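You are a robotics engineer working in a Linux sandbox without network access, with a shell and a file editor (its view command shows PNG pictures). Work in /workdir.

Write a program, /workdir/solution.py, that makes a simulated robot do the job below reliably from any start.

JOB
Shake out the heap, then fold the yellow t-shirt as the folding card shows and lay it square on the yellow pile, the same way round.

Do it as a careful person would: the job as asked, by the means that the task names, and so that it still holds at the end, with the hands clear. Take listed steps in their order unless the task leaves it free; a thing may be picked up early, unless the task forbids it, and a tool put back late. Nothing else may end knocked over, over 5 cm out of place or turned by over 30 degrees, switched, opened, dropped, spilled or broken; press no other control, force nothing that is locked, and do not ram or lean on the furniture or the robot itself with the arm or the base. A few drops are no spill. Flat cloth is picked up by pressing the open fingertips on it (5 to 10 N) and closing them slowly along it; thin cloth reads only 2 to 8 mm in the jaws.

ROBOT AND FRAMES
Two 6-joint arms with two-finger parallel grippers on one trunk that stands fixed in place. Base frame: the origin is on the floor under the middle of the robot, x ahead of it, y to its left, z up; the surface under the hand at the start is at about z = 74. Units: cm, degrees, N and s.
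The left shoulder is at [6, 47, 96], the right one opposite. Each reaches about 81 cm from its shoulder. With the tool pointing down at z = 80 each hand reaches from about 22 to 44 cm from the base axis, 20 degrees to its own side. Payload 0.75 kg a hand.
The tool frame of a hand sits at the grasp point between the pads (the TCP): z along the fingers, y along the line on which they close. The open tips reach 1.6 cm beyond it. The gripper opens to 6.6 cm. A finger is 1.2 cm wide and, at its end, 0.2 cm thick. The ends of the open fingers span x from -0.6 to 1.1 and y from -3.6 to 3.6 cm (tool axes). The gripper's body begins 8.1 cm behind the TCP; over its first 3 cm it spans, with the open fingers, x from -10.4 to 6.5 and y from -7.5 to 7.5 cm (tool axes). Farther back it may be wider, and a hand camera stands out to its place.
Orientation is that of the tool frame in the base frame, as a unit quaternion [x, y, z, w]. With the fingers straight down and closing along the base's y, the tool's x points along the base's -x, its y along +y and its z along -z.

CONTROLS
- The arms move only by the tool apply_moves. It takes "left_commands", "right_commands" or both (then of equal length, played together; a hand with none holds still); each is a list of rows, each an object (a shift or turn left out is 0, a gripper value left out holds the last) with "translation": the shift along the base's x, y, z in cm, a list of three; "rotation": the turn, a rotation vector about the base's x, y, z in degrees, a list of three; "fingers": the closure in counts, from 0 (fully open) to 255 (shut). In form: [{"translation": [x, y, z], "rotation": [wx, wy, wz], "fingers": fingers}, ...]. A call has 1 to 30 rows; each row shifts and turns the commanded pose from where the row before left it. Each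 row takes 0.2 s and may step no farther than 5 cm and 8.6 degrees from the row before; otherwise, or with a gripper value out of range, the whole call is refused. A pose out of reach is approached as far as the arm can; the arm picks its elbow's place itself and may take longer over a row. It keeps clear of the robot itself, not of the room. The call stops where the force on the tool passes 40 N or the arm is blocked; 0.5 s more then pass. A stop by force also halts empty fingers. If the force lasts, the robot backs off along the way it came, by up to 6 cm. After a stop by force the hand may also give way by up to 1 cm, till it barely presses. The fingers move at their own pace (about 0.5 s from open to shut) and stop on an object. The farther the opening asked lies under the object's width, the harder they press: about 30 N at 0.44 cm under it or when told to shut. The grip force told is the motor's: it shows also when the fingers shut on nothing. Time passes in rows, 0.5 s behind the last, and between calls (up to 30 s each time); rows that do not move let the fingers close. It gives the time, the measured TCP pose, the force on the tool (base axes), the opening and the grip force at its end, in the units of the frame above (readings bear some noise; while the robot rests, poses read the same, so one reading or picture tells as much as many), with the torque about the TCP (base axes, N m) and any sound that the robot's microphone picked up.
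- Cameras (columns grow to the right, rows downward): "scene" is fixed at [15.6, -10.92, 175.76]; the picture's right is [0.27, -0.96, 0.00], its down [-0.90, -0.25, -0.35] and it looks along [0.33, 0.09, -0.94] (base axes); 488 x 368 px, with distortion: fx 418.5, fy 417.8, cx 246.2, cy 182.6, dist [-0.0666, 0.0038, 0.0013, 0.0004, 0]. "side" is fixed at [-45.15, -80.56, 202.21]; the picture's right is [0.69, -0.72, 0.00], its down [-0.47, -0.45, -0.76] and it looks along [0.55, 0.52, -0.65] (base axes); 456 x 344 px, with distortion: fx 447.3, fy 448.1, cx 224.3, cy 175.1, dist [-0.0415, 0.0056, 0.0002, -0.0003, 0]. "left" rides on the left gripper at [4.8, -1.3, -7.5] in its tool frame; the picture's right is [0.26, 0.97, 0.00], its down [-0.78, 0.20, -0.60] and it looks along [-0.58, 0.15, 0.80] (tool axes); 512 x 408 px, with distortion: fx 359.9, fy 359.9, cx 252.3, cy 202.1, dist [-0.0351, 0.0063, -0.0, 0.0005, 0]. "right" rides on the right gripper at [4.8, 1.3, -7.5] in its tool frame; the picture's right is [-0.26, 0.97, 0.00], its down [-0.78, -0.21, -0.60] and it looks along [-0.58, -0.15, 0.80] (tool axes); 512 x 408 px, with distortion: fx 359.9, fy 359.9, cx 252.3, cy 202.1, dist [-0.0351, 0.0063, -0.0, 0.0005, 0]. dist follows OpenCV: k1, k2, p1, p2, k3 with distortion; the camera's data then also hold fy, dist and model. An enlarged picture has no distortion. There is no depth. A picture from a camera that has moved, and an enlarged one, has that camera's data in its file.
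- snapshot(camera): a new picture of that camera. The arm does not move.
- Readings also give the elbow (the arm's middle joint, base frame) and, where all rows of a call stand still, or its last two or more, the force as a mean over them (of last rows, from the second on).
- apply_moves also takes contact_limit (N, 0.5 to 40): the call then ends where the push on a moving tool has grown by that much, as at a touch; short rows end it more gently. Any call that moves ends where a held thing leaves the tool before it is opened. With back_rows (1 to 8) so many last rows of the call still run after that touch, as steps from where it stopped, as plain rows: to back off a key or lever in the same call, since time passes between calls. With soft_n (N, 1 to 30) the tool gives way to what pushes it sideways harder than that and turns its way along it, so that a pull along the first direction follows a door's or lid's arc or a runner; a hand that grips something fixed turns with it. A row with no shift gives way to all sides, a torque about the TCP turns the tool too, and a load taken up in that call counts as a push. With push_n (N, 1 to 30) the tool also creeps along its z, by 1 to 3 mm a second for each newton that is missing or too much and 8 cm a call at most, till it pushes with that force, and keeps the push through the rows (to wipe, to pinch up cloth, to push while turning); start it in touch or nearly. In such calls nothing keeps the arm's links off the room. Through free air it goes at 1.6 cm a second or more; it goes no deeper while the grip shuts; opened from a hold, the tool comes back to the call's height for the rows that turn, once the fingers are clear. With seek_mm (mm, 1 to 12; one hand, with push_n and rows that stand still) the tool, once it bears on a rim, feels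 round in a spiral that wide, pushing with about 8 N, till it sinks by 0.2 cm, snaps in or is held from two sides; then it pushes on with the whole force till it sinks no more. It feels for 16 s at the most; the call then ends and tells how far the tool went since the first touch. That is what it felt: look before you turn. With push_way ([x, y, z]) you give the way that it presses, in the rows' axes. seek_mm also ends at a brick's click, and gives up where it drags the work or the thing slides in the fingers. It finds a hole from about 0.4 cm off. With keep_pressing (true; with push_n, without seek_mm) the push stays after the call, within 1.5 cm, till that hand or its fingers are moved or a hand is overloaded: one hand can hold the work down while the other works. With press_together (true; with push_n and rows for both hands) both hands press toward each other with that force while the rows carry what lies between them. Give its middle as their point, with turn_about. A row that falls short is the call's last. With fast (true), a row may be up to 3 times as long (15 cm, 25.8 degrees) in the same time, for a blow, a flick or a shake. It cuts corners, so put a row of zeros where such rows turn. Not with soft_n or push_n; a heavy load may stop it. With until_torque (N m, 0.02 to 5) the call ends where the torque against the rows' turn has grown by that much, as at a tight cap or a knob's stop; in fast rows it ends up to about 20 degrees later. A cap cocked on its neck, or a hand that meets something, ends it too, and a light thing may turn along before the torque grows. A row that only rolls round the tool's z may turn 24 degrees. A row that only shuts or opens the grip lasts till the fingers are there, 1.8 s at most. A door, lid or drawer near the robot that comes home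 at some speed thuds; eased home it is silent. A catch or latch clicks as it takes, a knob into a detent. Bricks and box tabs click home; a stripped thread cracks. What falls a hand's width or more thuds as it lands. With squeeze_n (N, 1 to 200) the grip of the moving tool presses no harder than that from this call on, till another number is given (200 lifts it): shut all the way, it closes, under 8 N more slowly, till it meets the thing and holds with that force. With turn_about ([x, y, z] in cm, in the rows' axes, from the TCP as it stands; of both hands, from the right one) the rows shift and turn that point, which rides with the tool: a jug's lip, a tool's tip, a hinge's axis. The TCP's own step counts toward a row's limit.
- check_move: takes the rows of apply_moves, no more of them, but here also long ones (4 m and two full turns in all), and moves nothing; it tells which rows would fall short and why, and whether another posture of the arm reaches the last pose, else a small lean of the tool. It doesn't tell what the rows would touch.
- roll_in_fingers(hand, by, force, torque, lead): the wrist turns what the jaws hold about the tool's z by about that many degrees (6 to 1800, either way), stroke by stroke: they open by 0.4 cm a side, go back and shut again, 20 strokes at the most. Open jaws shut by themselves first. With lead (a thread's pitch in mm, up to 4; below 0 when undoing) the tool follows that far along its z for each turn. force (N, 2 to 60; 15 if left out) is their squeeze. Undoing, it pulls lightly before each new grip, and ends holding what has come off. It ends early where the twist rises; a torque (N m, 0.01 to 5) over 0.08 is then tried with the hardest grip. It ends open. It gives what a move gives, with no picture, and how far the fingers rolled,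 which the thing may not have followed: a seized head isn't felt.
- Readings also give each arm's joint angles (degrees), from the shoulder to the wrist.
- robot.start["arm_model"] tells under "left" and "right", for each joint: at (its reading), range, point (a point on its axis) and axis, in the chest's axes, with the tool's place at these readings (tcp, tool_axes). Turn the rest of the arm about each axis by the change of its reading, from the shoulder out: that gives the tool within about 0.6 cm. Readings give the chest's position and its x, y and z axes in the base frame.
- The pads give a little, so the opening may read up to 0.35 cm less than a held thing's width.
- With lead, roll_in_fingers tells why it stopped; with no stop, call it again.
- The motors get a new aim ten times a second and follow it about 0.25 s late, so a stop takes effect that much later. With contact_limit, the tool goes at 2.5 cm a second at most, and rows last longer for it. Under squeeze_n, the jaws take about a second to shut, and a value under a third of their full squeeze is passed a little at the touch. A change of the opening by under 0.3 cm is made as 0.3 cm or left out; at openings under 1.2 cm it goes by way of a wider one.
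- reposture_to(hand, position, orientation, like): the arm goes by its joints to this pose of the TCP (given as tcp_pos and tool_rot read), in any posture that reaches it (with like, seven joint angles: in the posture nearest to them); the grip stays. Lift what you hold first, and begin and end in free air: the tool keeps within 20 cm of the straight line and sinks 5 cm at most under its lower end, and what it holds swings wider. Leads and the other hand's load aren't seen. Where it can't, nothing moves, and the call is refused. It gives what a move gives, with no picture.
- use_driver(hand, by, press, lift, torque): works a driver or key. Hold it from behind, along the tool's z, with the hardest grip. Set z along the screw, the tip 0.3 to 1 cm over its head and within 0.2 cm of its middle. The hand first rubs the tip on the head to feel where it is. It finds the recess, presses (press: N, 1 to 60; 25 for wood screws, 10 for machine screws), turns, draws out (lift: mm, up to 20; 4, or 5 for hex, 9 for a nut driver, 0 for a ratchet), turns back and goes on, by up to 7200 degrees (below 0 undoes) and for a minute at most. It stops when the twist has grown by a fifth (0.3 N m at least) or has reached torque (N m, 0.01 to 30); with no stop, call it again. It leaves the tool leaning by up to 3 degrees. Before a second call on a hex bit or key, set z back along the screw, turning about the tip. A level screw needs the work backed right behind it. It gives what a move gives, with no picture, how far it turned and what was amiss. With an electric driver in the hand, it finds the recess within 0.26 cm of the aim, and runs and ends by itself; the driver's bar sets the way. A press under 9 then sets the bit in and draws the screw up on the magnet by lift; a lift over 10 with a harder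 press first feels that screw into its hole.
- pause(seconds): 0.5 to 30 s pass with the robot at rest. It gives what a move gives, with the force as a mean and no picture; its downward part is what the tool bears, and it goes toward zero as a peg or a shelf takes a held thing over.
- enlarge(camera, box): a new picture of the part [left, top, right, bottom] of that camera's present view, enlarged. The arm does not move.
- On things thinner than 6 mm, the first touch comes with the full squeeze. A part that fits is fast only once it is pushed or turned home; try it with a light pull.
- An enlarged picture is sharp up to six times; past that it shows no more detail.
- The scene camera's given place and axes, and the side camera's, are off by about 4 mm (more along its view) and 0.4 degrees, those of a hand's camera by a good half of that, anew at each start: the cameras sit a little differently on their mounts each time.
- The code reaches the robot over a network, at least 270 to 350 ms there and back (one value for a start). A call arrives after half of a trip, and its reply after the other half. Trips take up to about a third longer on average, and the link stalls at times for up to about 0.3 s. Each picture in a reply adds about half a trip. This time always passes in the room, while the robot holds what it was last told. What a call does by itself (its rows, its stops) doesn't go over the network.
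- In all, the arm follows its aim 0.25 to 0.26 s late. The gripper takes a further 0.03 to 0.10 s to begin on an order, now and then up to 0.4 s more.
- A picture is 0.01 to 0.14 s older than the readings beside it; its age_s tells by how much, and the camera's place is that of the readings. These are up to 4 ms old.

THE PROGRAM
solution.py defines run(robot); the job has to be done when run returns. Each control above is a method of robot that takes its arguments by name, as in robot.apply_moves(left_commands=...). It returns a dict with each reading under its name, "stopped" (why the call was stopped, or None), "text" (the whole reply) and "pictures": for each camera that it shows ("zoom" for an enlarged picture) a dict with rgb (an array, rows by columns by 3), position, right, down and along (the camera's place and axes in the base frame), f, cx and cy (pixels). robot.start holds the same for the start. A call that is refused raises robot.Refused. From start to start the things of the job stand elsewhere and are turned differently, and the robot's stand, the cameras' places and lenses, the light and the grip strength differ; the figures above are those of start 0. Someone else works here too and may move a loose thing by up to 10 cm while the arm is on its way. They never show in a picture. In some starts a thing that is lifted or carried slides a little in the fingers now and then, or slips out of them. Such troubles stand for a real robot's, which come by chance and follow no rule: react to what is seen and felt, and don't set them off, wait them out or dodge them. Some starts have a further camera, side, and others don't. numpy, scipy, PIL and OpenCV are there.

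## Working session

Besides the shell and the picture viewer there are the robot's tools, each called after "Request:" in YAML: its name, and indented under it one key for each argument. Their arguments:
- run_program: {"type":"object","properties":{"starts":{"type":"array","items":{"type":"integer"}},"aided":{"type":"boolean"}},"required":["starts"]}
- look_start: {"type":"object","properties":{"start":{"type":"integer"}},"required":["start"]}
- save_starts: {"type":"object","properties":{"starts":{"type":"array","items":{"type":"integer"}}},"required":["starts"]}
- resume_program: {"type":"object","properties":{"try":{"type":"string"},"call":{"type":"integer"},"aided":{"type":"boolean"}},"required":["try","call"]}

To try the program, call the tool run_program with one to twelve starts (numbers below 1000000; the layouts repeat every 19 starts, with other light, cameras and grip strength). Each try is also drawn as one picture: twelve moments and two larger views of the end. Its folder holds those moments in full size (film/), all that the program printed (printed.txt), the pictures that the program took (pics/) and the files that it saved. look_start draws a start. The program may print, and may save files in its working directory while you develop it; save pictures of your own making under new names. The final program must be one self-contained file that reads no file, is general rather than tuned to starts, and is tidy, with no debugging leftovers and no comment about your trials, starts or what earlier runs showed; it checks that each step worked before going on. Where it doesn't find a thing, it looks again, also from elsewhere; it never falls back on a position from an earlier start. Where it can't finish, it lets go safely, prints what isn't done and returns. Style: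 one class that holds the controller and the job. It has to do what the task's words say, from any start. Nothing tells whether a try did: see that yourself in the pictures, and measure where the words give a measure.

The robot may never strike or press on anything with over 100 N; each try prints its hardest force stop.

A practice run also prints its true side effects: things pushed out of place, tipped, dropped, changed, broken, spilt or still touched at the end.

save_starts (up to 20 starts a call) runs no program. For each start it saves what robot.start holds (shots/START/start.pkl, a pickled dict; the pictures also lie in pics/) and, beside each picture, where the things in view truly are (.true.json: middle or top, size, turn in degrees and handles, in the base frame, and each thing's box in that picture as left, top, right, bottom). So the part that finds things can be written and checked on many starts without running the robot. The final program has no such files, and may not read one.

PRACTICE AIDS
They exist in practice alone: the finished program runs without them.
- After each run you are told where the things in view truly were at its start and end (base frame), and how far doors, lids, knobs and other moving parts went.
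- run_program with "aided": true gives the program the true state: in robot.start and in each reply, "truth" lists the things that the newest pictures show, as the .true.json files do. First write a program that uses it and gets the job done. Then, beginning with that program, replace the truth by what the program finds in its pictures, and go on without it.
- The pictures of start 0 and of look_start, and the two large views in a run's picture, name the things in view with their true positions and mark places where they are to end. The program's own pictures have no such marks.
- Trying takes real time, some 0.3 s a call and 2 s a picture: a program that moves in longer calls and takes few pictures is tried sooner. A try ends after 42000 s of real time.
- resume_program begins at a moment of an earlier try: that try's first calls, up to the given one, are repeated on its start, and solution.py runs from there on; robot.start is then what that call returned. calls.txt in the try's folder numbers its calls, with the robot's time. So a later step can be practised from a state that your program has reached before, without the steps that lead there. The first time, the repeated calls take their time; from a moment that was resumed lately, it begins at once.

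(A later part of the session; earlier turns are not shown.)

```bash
        grips = {hand: self.aim[hand].copy() for hand in HANDS}

        def holding(frame, z, lean):
            """The hands' poses when the frame lies on the fold and faces the way that the collar once did."""
            return {hand: np.r_[place(own[hand] * (1, 0), frame), z, -lean * heading(frame[2]),
                                grips[hand][5] + self.FOLLOW * (frame[2] - start[2])] for hand in HANDS}

        def on_pile(along):
            return np.r_[place((0, along), self.pile), start[2] + wrap(self.pile[2] + 180 - start[2])]

        high, end = PILE_TOP + length + 3, np.mean([v for _, v in own.values()]) * self.STUB - length / 2
        swing_round = [holding(start + share * (on_pile(length / 2 + 2) - start), high, 20 * share)
                       for share in np.linspace(0.1, 1, 10)]
        self.move({**self.raised(HANDS, 3), 'speed': 1.5}, holding(start + np.r_[6 * heading(start[2]), 0], high - 8, 0),
                  holding(start, high, 0), {hand: [poses[hand] for poses in swing_round] for hand in HANDS}, speed=3.5)
        self.move({hand: self.made_up(hand) for hand in HANDS})
        self.move(holding(on_pile(length / 2 + 2), PILE_TOP + length - 0.5, 20),
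                  holding(on_pile(end + 3), PILE_TOP + 4, self.LAY_LEAN),
                  holding(on_pile(end), PILE_TOP + 2.3, self.LAY_LEAN), speed=2.5)
        self.set_down(*HANDS)

    FOLLOW, STUB, LAY_LEAN = 0.85, 1.0, 30

    def return_pile(self):
        def out_of_place(pile):
            return norm(pile[:2] - self.pile_home[:2]) + 0.12 * abs(wrap(pile[2] - self.pile_home[2]))

        if self.pile_home is not None:
            self.look()
            if not self.slide_pile(out_of_place, 2.5, -4):
                print('The pile is not quite back in its place.')
            self.pile_home = None

    # ------------------------------------------------------------ the job

    def give_up_grip(self):
        """Lay whatever is held on the free part of the table, and take the hands away."""
        if self.held:
            x, hands = max(38, self.edge + 12), list(self.held)
            places = {'left': -6, 'right': -24} if len(hands) == 2 else {hands[0]: -14}
            with suppress(RuntimeError):
                self.move({hand: self.aim[hand] + max(120 - self.aim[hand][2], 0) * RISE for hand in hands},
                          {hand: self.carrying(hand, (x, places[hand], 120)) for hand in hands},
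                          {hand: self.carrying(hand, (x, places[hand], 92)) for hand in hands},
                          {hand: self.carrying(hand, (x, places[hand] + 14, TABLE + 2.5)) for hand in hands})
        self.let_go(*HANDS)

    def run(self):
        self.survey()
        for _ in range(3):
            try:
                self.shake_out()
                self.fold_near_side()
                self.fold_far_side()
                self.fold_hem()
                self.stack()
                self.return_pile()
                return
            except RuntimeError as trouble:
                print(f'Starting again: {trouble}.')
                self.give_up_grip()
                self.return_pile()
E
python - <<'E'
s=open('/workdir/src/a_base.py').read()
s=s.replace("from types import SimpleNamespace\n","from contextlib import suppress\nfrom itertools import islice, product\nfrom types import SimpleNamespace\n")
s=s.replace("FULL_OPENING = 6.6\n","FULL_OPENING, PLAIN_SPEED = 6.6, 4.5\n")
open('/workdir/src/a_base.py','w').write(s)
E
cat > tmp/t6.py <<'E'
import sys,time; sys.path.insert(0,'dev')
import pickle, glob, json
from mont import montage
from geo import load_pic
exec(open('src/a_base.py').read()+open('src/b_job.py').read())
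exec(open('dev/e5.py').read().split('def rigid')[0])
class R:
    def __init__(s,k): s.start=pickle.load(open(f'shots/{k}/start.pkl','rb')); s.pic=None
    def snapshot(s,camera): return {'pictures':{camera:s.pic}}
D=pickle.load(open('tmp/d008.pkl','rb'))
def dot(o,p,c,r=3): cv2.circle(o,tuple(int(round(x)) for x in to_cell(p)),r,c,1)
def show(f):
    o=f.view.rgb[:,:,::-1].copy(); o[border(f.shirt)]=(255,0,255)
    c=to_cell(f.rim).round().astype(int); o[c[:,1],c[:,0]]=(255,0,0); return o
def grip(o,g):
    if g is None: return
    a,b=(tuple(int(round(x)) for x in to_cell(g[:2]+k*1.75*heading(g[5]+90))) for k in(1,-1)); cv2.line(o,a,b,(0,0,255),2)
H,S,G=[],[],[]
for k in (0,1,3,4,5,9,11,12,14,16,17,26):
    r=R(k); f=ShirtFolder(r); r.pic=load_pic(f'runs/008_start{k}/pics/002_scene.png'); t0=time.time(); f.look(); t1=time.time()
    f.edge,turn=find_front_edge(f.view); f.free=f.view.wood|f.view.yellow|f.view.purple; f.right_limit=f.find_right_limit()
    c=loose_corner(f.shirt); t2=time.time(); g=f.plan_pinch('right',c); t3=time.time()
    print(k,LAY[k%19],'edge',f.edge,turn,'right',round(f.right_limit,1),'far',round(f.far_limit(-2,10),1),'pile side',round(f.pile_side(),1),'lie',f.lying_place().round(1),'grip',None if g is None else (round(norm(g[:2]-c),1),round(norm(g[3:5]))),'t',round(t1-t0,2),round(t3-t2,2))
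    o=show(f); dot(o,c,(0,255,0)); grip(o,g); m=to_cell(GRID[f.shirt].mean(0)).astype(int); H.append(o[m[1]-80:m[1]+80,m[0]-110:m[0]+90])
    if ('side',k) in D:
        r.pic,corners,tips=D['side',k]; f.held={'left':1}; f.look(); f.frame=f.lying_place(); ok=f.lies_open(); o=show(f)
        cv2.polylines(o,[to_cell(place(OUTLINE,f.frame)).round().astype(np.int32)],True,(0,255,0),1)
        for h,c in f.far_corners().items(): dot(o,c,(0,0,255),4); grip(o,f.plan_pinch(h,c,closing=90))
        print('     side',ok,f.frame.round(1),np.mean(f.fit()<2).round(2),{h:local(t,f.frame).round(1).tolist() for h,t in tips.items()},local(np.array(corners),f.frame).round(1).tolist())
        S.append(o[50:370,210:610])
cv2.imwrite('tmp/a.png',montage(H,6,None,1.3)); cv2.imwrite('tmp/b.png',montage(S,4,None,1))
E
python tmp/t6.py
```

```text
0 (25, -52.6) edge 25.5 0.0 right -49.2 far 65.4 pile side 13.7 lie [ 40. -29. -90.] grip (np.float64(1.6), 8) t 0.24 0.04
     side True [ 45.6 -25.7 -74.3] 0.73 {'left': [-8.9, -31.4], 'right': [-23.2, 0.9]} [[-8.6, -31.9], [6.8, -33.2], [25.0, 1.2], [-22.3, 0.7]]
1 (25, -52.6) edge 25.5 0.0 right -49.6 far 64.6 pile side 9.5 lie [ 40.  -31.5 -90. ] grip (np.float64(2.5), 30) t 0.21 0.05
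     side True [ 46.5 -33.8 -79.8] 0.98 {'left': [-12.4, -35.0], 'right': [-21.2, -1.5]} [[-12.4, -36.6], [10.6, -32.5], [25.9, 0.4], [-20.7, -1.6]]
3 (25, -52.6) edge 24.0 0.0 right -48.8 far 66.2 pile side 11.8 lie [ 40.  -29.2 -90. ] grip (np.float64(2.1), 10) t 0.22 0.04
4 (20, -47.6) edge 20.0 -1.0 right -44.6 far 58.2 pile side 24.8 lie [ 36.2 -29.  -90. ] grip (np.float64(2.7), 0) t 0.21 0.03
     side True [ 44.6 -28.7 -81.9] 0.78 {'left': [-11.8, -32.8], 'right': [-19.7, 1.3]} [[-11.3, -33.2], [12.7, -34.6], [26.7, -0.8], [-18.7, 0.7]]
5 (25, -42.6) edge 25.0 0.0 right -36.4 far 90.0 pile side 33.0 lie [ 39.5 -21.9 -90. ] grip (np.float64(1.4), 32) t 0.21 0.06
     side True [ 41.1 -15.9 -71.5] 0.63 {'left': [-4.0, -27.4], 'right': [-20.3, 5.1]} [[-4.8, -28.0], [15.4, -26.1], [24.4, 2.3], [-19.1, 4.5]]
9 (30, -57.6) edge 29.5 0.0 right -54.4 far 75.6 pile side 7.1 lie [ 41.5 -33.9 -90. ] grip (np.float64(1.8), 14) t 0.21 0.05
     side True [ 47.6 -32.8 -74.7] 0.79 {'left': [-8.2, -32.2], 'right': [-21.2, 0.5]} [[-7.3, -31.5], [14.5, -32.4], [23.9, -0.7], [-19.9, 0.4]]
11 (25, -62.6) edge 25.5 0.0 right -59.2 far 68.4 pile side 9.7 lie [ 40.  -31.3 -90. ] grip (np.float64(1.6), 14) t 0.22 0.04
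     side True [ 47.  -31.9 -82.5] 0.8 {'left': [-15.2, -32.3], 'right': [-22.5, 1.5]} [[-15.0, -32.1], [15.0, -32.0], [22.8, -1.4], [-22.4, 1.5]]
12 (20, -37.6) edge 19.75 0.0 right -34.2 far 61.0 pile side 28.3 lie [ 36.2 -19.7 -90. ] grip None t 0.22 0.06
     side True [ 40.2 -16.2 -90.2] 0.59 {'left': [-12.5, -28.9], 'right': [-18.0, 4.3]} [[-11.9, -28.8], [15.5, -29.1], [19.8, -0.3], [-15.0, 1.6]]
14 (30, -57.6) edge 30.75 0.0 right -53.6 far 68.4 pile side 9.6 lie [ 42.8 -31.4 -90. ] grip (np.float64(1.8), 32) t 0.29 0.03
     side True [ 49.5 -31.9 -80.5] 0.86 {'left': [-13.1, -32.1], 'right': [-21.5, 1.6]} [[-13.8, -32.6], [11.3, -35.0], [25.0, 1.8], [-21.2, 1.0]]
16 (25, -42.6) edge 25.75 0.0 right -39.4 far 63.8 pile side 20.4 lie [ 40.  -24.9 -90. ] grip None t 0.21 0.06
17 (20, -47.6) edge 20.25 0.0 right -43.4 far 65.4 pile side 22.4 lie [ 40.  -28.9 -90. ] grip (np.float64(1.9), 20) t 0.21 0.04
     side True [ 46.5 -25.5 -75.7] 0.86 {'left': [-11.2, -31.4], 'right': [-23.2, 1.1]} [[-9.8, -31.0], [13.3, -32.1], [22.6, 0.0], [-22.2, 1.2]]
26 (30, -37.6) edge 30.25 0.0 right -34.4 far 90.0 pile side 26.8 lie [ 42.2 -19.9 -90. ] grip (np.float64(3.6), 46) t 0.26 0.06
     side True [ 44.5 -21.6 -88.8] 0.92 {'left': [-13.2, -34.9], 'right': [-20.8, -1.2]} [[-13.4, -35.1], [15.1, -34.8], [23.8, 0.4], [-20.6, -1.6]]
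```

```bash
cd /workdir && ls && ls src dev tmp && cat src/a_base.py
```

```text
dev
pics
runs
shots
solution.py
src
start0
tmp
dev:
core0.py
core1.py
core2.py
e1.py
e2.py
e3.py
e4.py
e5.py
e6.py
e7.py
e8.py
geo.py
mock.py
mont.py
see0.py

src:
a_base.py
b_job.py

tmp:
a.png
a.py
b.png
b.py
cal.py
d008.pkl
diag.png
fit.py
line.png
m1.png
m2.png
m5.py
mock
scene.png
side.png
t1.py
t2.py
t3.py
t4.py
t5.py
t6.py
tips.pkl
"""Shake out a t-shirt, fold it as the card shows and lay it square on its pile.

Lengths are in cm and angles in degrees. A hand's pose is six numbers: the place
of its fingertips, the lean of its fingers (a vector in the table's plane) and
its twist (the bearing of the side that faces away from its camera).
"""
from contextlib import suppress
from itertools import islice, product
from types import SimpleNamespace

import cv2
import numpy as np
from scipy import ndimage
from scipy.spatial import cKDTree
from scipy.spatial.transform import Rotation

HANDS = ('left', 'right')
TABLE = 74.0
UP, RISE = np.eye(3)[2], np.eye(6)[2]
ROBOT_FRONT = 19.4
SHOULDER = {'left': np.array([6.0, 47.0, 96.0]), 'right': np.array([6.0, -47.0, 96.0])}
PARKED = {'left': (20, 62, 104), 'right': (20, -66, 104)}
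UPPER_ARM, FOREARM, HAND, FINGERTIP = 30.6, 30.0, 21.6, 1.6
FULL_OPENING, PLAIN_SPEED = 6.6, 4.5
FINGERS_DOWN = Rotation.from_quat([0, 1, 0, 0])
LEANS = np.array(sorted(np.arange(-60, 130.5, 0.5), key=abs))

# Likely errors: five joints of each arm, then the scene camera's place and direction.
ERROR_SIZES = np.r_[np.radians([1.5, 1.0, 1.0, 3.5, 2.0] * 2), [0.4] * 3, np.radians([0.4] * 3)]

# The flat shirt, as (across, toward the collar) from the middle between its sleeve tips.
HALF_OUTLINE = np.array([(0, 10.6), (5.8, 12.5), (14.7, 8.8), (21, 5), (26, 0),
                         (21, -7.8), (17, -7), (16, -35), (0, -35)])
OUTLINE = np.vstack([HALF_OUTLINE, HALF_OUTLINE[-2:0:-1] * (-1, 1)])
SLEEVE_TIP, HEM_CORNER = HALF_OUTLINE[4], HALF_OUTLINE[7]

# A folded shirt, as (across, toward the collar) from its middle.
FOLDED_HALF = np.array([10.1, 12.2])
PRINT_BELOW_MIDDLE = 3.1
PILE_TOP = TABLE + 4.1

# Pictures are redrawn as top views on this grid.
PIXELS, FAR_LEFT, GRID_SHAPE = 5, np.array([90.0, 65.0]), (400, 680)


def norm(v):
    return np.linalg.norm(v, axis=-1)


def unit(v):
    return np.asarray(v, float) / np.maximum(norm(v), 1e-9)[..., None]


def heading(angle):
    return np.stack([np.cos(np.radians(angle)), np.sin(np.radians(angle))], -1)


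def bearing(v):
    return np.degrees(np.arctan2(v[1], v[0]))


def wrap(angle, period=360):
    return (angle + period / 2) % period - period / 2


def at(point, z):
    return np.array([point[0], point[1], z], float)


def axes(angle):
    """Rows: a shirt's across and collar directions, when its collar points along angle."""
    return np.array([heading(angle + 90), heading(angle)])


def place(local, frame):
    """From a shirt's own coordinates to the table's; frame is (x, y, collar bearing)."""
    return frame[:2] + np.asarray(local) @ axes(frame[2])


def local(points, frame):
    return (np.asarray(points)[..., :2] - frame[:2]) @ axes(frame[2]).T


# ---------------------------------------------------------------- arm geometry

def swing(lean):
    lean = np.asarray(lean, float)
    return Rotation.from_rotvec(np.stack([lean[..., 1], -lean[..., 0], 0 * lean[..., 0]], -1), degrees=True)


def lean_of(direction):
    return unit(direction[:2]) * np.degrees(np.arctan2(norm(direction[:2]), -direction[2]))


def orientation(pose):
    return swing(pose[3:5]) * Rotation.from_euler('z', pose[5], degrees=True) * FINGERS_DOWN


def outward(hand, point):
    return bearing(np.asarray(point)[:2] - SHOULDER[hand][:2])


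def limbs(hand, tip, direction):
    """The wrist as seen from the shoulder, and the forearm's direction."""
    wrist = tip - HAND * direction - SHOULDER[hand]
    span = norm(wrist)
    bend = np.arccos(np.clip((FOREARM ** 2 + span ** 2 - UPPER_ARM ** 2) / (2 * FOREARM * span), -1, 1))
    pitch = (np.arctan2(wrist[..., 2], norm(wrist[..., :2])) - bend)[..., None]
    return wrist, np.concatenate([unit(wrist[..., :2]) * np.cos(pitch), np.sin(pitch)], -1)


def arm_can(hand, tip, leans, stretch=57.5):
    """For each lean: the arm reaches tip, and its wrist stays bent downward."""
    direction = swing(leans).apply(-UP)
    wrist, forearm = limbs(hand, tip, direction)
    straight = (direction * forearm).sum(-1)
    downward = (np.cross(forearm, direction) * np.cross(UP, wrist)).sum(-1) > 0
    return ((norm(wrist) <= stretch) & (norm(wrist[..., :2]) > 14) & downward
            & (straight < np.cos(np.radians(15))) & (straight > -0.4))


def within_reach(hand, pose):
    """The nearest pose that the arm can take: leaning first, and only then falling short."""
    pose = np.array(pose, float)
    for _ in range(200):
        away = pose[:3] - SHOULDER[hand]
        leans = pose[3:5] + LEANS[:, None] * unit(away[:2])
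        for stretch in (57.5, 58.2, 58.8):
            possible = arm_can(hand, pose[:3], leans, stretch)
            if possible.any():
                pose[3:5] = leans[possible.argmax()]
                return pose
        pose[:2] -= 0.25 * unit(away[:2]) * np.sign(norm(away) - 45)
    return pose


def resampled(route, where, marks=None):
    marks = np.linspace(0, 1, len(route)) if marks is None else marks
    return np.stack([np.interp(where, marks, column) for column in np.transpose(route)], -1)


def arc(start, end, height):
    """Poses from start to end along half an ellipse."""
    angle = np.linspace(0, np.pi, 13)[1:, None]
    return start + (end - start) * (1 - np.cos(angle)) / 2 + np.sin(angle) * height * RISE


def error_terms(hand, tip, direction, camera):
    """How errors of the arms' joints and of the camera's mount shift a hand in the picture, and turn it."""
    wrist, forearm = limbs(hand, tip, direction)
    level = unit(np.cross(UP, wrist))
    joint_axes = np.array([UP, level, level, forearm, unit(np.cross(forearm, direction))])
    pivots = SHOULDER[hand] + np.array([0 * UP, 0 * UP, wrist - FOREARM * forearm, wrist, wrist])
    own = slice(5 * HANDS.index(hand), 5 * HANDS.index(hand) + 5)
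    shift, turn = np.zeros((2, 3, len(ERROR_SIZES)))
    shift[:, own], turn[:, own] = np.cross(joint_axes, tip - pivots).T, joint_axes.T
    ray = tip - camera
    shift[:, 10:] = np.hstack([np.eye(3), np.cross(np.eye(3), ray).T])
    return shift[:2] - np.outer(ray[:2] / ray[2], shift[2]), turn


def fit_errors(terms, measured):
    """The most plausible errors that explain the measurements; stray ones count for little."""
    terms, measured = np.array(terms) * ERROR_SIZES / 0.12, np.array(measured) / 0.12
    weight = np.ones(len(measured))
    for _ in range(10):
        errors = np.linalg.solve(terms.T * weight @ terms + np.eye(len(ERROR_SIZES)), terms.T * weight @ measured)
        weight = 1 / (1 + ((terms @ errors - measured) / 2) ** 2)
    return errors * ERROR_SIZES


# ---------------------------------------------------------------- pictures

def to_cell(points):
    return ((FAR_LEFT - np.asarray(points)[..., :2]) * PIXELS)[..., ::-1]


def from_cell(cells):
    return FAR_LEFT - np.asarray(cells)[..., ::-1] / PIXELS


GRID = from_cell(np.stack(np.meshgrid(np.arange(GRID_SHAPE[1]), np.arange(GRID_SHAPE[0])), -1))


def sample(image, points):
    cells = np.moveaxis(to_cell(points)[..., ::-1], -1, 0)
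    return ndimage.map_coordinates(image.astype(np.float32), cells.reshape(2, -1), order=1).reshape(cells.shape[1:])


def disc(radius):
    size = 2 * round(radius * PIXELS) + 1
    return cv2.getStructuringElement(cv2.MORPH_ELLIPSE, (size, size))


def grow(mask, radius):
    return cv2.dilate(mask.astype(np.uint8), disc(radius)) > 0


def shrink(mask, radius):
    return cv2.erode(mask.astype(np.uint8), disc(radius)) > 0


def depth_in(mask):
    """Distance from the mask's border: positive inside it, negative outside."""
    inside, outside = (cv2.distanceTransform(m.astype(np.uint8), cv2.DIST_L2, 5) for m in (mask, ~mask))
    return (inside - outside - np.where(mask, 0.5, -0.5)) / PIXELS


def largest(mask):
    labels, count = ndimage.label(mask)
    return labels == 1 + np.bincount(labels.ravel())[1:].argmax() if count else mask


def border(mask):
    return mask & ~ndimage.binary_erosion(mask)


def project(picture, points):
    offset = np.asarray(points, float) - picture['position']
    x, y = (offset @ picture[axis] / (offset @ picture['along']) for axis in ('right', 'down'))
    if picture.get('dist') is not None:
        k1, k2, p1, p2, k3 = picture['dist']
        r2 = x * x + y * y
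        gain = 1 + k1 * r2 + k2 * r2 ** 2 + k3 * r2 ** 3
        x, y = (x * gain + 2 * p1 * x * y + p2 * (r2 + 2 * x * x),
                y * gain + p1 * (r2 + 2 * y * y) + 2 * p2 * x * y)
    return np.stack([picture['f'] * x + picture['cx'], picture.get('fy', picture['f']) * y + picture['cy']], -1)


def wood_tint(green, tint, seen):
    """The table's tint at each brightness: it fades where sunlight nearly blinds the camera."""
    even = ndimage.maximum_filter(green, 7) - ndimage.minimum_filter(green, 7) < 0.13 * green
    plain = seen & even & (green > 60)
    counts = np.histogram2d(green[plain], tint[plain], [np.arange(0, 261, 4), np.arange(0.1, 0.581, 0.01)])[0]
    counts = ndimage.gaussian_filter(counts, (0.7, 1.2))
    first, commonest = np.unravel_index(counts.argmax(), counts.shape)
    ridge = np.zeros(len(counts))
    for levels in (range(first, len(counts)), range(first, -1, -1)):
        index = commonest
        for level in levels:
            lowest = max(index - 4, 0)
            near = counts[level, lowest:index + 4]
            if near.max() > 4:
                index = lowest + near.argmax()
            ridge[level] = 0.105 + 0.01 * index
    return np.interp(green, np.arange(2, 260, 4), ndimage.gaussian_filter1d(ridge, 1))


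def top_view(picture, z=TABLE + 0.4):
    """The picture as seen from straight above at height z, sorted by colour."""
    points = np.dstack([GRID, np.full(GRID_SHAPE, z)])
    pixels = project(picture, points).astype(np.float32)
    ahead = unit(points - picture['position']) @ picture['along'] > 0.6
    seen = ahead & ((pixels > 1) & (pixels < np.array(picture['rgb'].shape[1::-1]) - 2)).all(-1)
    rgb = cv2.remap(picture['rgb'], pixels[..., 0], pixels[..., 1], cv2.INTER_LINEAR, borderMode=cv2.BORDER_REPLICATE)
    red, green, blue = np.moveaxis(cv2.GaussianBlur(rgb.astype(np.float32), (0, 0), 0.9) + 2, -1, 0)
    tint = np.log(green / blue)
    excess = tint - wood_tint(green, tint, seen)
    white = max(np.percentile(green[seen], 99.9), 215)
    warm = seen & (red > 0.97 * green)
    yellow = warm & (green > 30) & (excess > np.clip(0.0033 * (white - green), 0.035, 0.19))
    wood = warm & ~yellow & (green > 45) & (excess > -0.13) & (tint > 0.14)
    purple = seen & (tint < -0.12) & (red > 1.1 * green)
    return SimpleNamespace(rgb=rgb, green=green, seen=seen, yellow=yellow, wood=wood, purple=purple)


def find_fingertips(picture, tip, rotation):
    """Where an enlarged picture shows the end of the shut fingers, at the height of tip."""
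    red, _, blue = np.moveaxis(cv2.GaussianBlur(picture['rgb'].astype(np.float32), (0, 0), 1.5) + 2, -1, 0)
    warmth, background = np.log(red / blue), np.percentile(red, 70)
    darkest = red <= np.percentile(red, 5)
    grey = (abs(warmth - np.median(warmth[darkest]) - 0.05) < 0.3) & (red < 0.72 * background)
    pixels = np.argwhere(largest(ndimage.binary_opening(grey, iterations=2)))[:, ::-1]
    if len(pixels) < 200:
        return None
    origin, behind, beside = project(picture, [tip, tip - rotation.apply(UP), tip + rotation.apply([1, 0, 0])])
    basis = np.array([origin - behind, beside - origin])
    along, across = np.linalg.solve(basis.T, (pixels - origin).T)
    end = np.sort(along)[-10]
    across = across[abs(along - end + 0.5) < 0.08]
    if len(across) < 5 or not 1.05 < np.ptp(across) < 2.0:
        return None
    u, v = origin + np.array([end, (across.min() + across.max()) / 2 + 0.1]) @ basis
    ray = (np.array(picture['along']) + np.array(picture['right']) * (u - picture['cx']) / picture['f']
           + np.array(picture['down']) * (v - picture['cy']) / picture['f'])
    found = picture['position'] + ray * (tip[2] - picture['position'][2]) / ray[2]
    return found[:2] if norm(found - tip) < 4.5 else None


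def find_front_edge(view):
    """The table's front edge, as its distance from the robot and the bearing of its normal.

    It is the clearest straight change of colour between the robot and the cloth.
    """
    red, green, blue = np.moveaxis(np.log(view.rgb + 4.0), -1, 0)
    cloth = largest(shrink(view.yellow, 1))
    angles, distances, along = np.arange(-54.0, 55.0), np.arange(16, 48, 0.25), np.arange(-50.0, 50.0)
    lines = np.array([distances[:, None, None] * heading(a) + along[:, None] * heading(a + 90) for a in angles])
    wood = sample(view.wood & shrink(view.seen, 1.5) & ~grow(cloth, 2), lines)[:, 8:] > 0.5
    change = 0
    for shade, step in ((green, 0.3), (red - green, 0.05), (green - blue, 0.2)):
        values = sample(shade, lines)
        change += (np.clip((values[:, 6:-2] - values[:, 2:-6]) / step, -1, 1) * wood).sum(-1) ** 2
    distances = distances[4:-4]
    possible = (distances > ROBOT_FRONT) & (distances < (GRID[cloth] @ heading(angles).T).min(0, initial=40)[:, None])
    score = change * distances * possible * (change == ndimage.maximum_filter(change, (5, 9)))
    row, column = np.unravel_index(score.argmax(), score.shape)
    return distances[column], angles[row]


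def find_folded(view, near=None):
    """The frame of the folded shirt whose print shows in a view at its height, or None."""
    cloth = ndimage.binary_fill_holes(view.yellow | view.purple)
    evidence = ndimage.gaussian_filter(cloth.astype(np.float32) - (~cloth & view.wood), 1.5)
    steps = np.linspace(-1, 1, 13)[:, None]
    sides = [(steps * (0, 8) + (9.8 * sign, 0), (sign, 0)) for sign in (1, -1)]
    sides += [(steps * (7.5, 0) + (0, 11.6 * sign - 0.3), (0, sign)) for sign in (1, -1)]
    rim, away = np.vstack([p for p, _ in sides]), np.repeat([d for _, d in sides], len(steps), 0)
    offsets = np.linspace(0.3, 2.1, 7)[:, None, None] * away
    labels, count = ndimage.label(view.purple & cloth)
    best, best_score = None, 0.45
    for label in range(1, count + 1):
        spot = GRID[labels == label]
        if not 18 < len(spot) / PIXELS ** 2 < 42 or (near is not None and norm(spot.mean(0) - near[:2]) > 20):
            continue
        frames = np.array([np.r_[spot.mean(0) + PRINT_BELOW_MIDDLE * heading(a), a] for a in np.arange(-180, 180, 0.5)])
        contrast = sample(evidence, np.array([[place(rim - offsets, f), place(rim + offsets, f)] for f in frames]))
        score = ndimage.gaussian_filter1d((contrast[:, 0] - contrast[:, 1]).mean((1, 2)) / 2, 3, mode='wrap')
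        if score.max() > best_score:
            best, best_score = frames[score.argmax()], score.max()
    return best


def register(points, outline, frame, hold_turn=0.0):
    """Fit a frame so that the points lie on the outline. Returns it and the points' distances."""
    tree, frame = cKDTree(outline), np.array(frame, float)
    for scale in np.geomspace(4, 0.7, 60):
        own = local(points, frame)
        distance, nearest = tree.query(own)
        weight = 1 / (1 + (distance / scale) ** 2)
        weight /= weight.sum()
        here, there = own - weight @ own, outline[nearest] - weight @ outline[nearest]
        turn = np.arctan2(weight @ (here[:, 0] * there[:, 1] - here[:, 1] * there[:, 0]),
                          weight @ (here * there).sum(-1) + hold_turn)
        middle = place(weight @ own, frame)
        frame[2] += np.degrees(turn)
        frame[:2] = middle - (weight @ outline[nearest]) @ axes(frame[2])
    return frame, distance


def traced(polygon, step=0.2):
    """Points all along a closed polygon."""
    return np.vstack([np.linspace(a, b, int(norm(b - a) / step) + 1, endpoint=False)
                      for a, b in zip(polygon, np.roll(polygon, -1, 0))])


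def furthest(points, direction):
    """The corner of a set of points that lies furthest in a direction."""
    reach = points @ unit(direction)
    return points[reach > reach.max() - 0.25].mean(0)


def loose_corner(shirt):
    """The far corner of the part that sticks out furthest from the body of the cloth."""
    radius = min(5.0, 0.8 * depth_in(shirt).max())
    body = largest(grow(shrink(shirt, radius), radius))
    length = -depth_in(body) * shirt
    end = GRID.reshape(-1, 2)[length.argmax()]
    part = shirt & (length > 0.4 * length.max()) & (norm(GRID - end) < 9)
    return furthest(GRID[part], unit(end - GRID[body].mean(0)) + (0.9, 0))


def half_spans(frame):
    """How far a folded shirt reaches from its middle along the table's x and y."""
    return FOLDED_HALF @ abs(axes(frame[2]))


def after_push(frame, way, length, turn):
    """Where a folded shirt gets to if it is pushed along the bearing way while it turns steadily."""
    return frame + np.r_[length * heading(way + turn / 2), turn]
```

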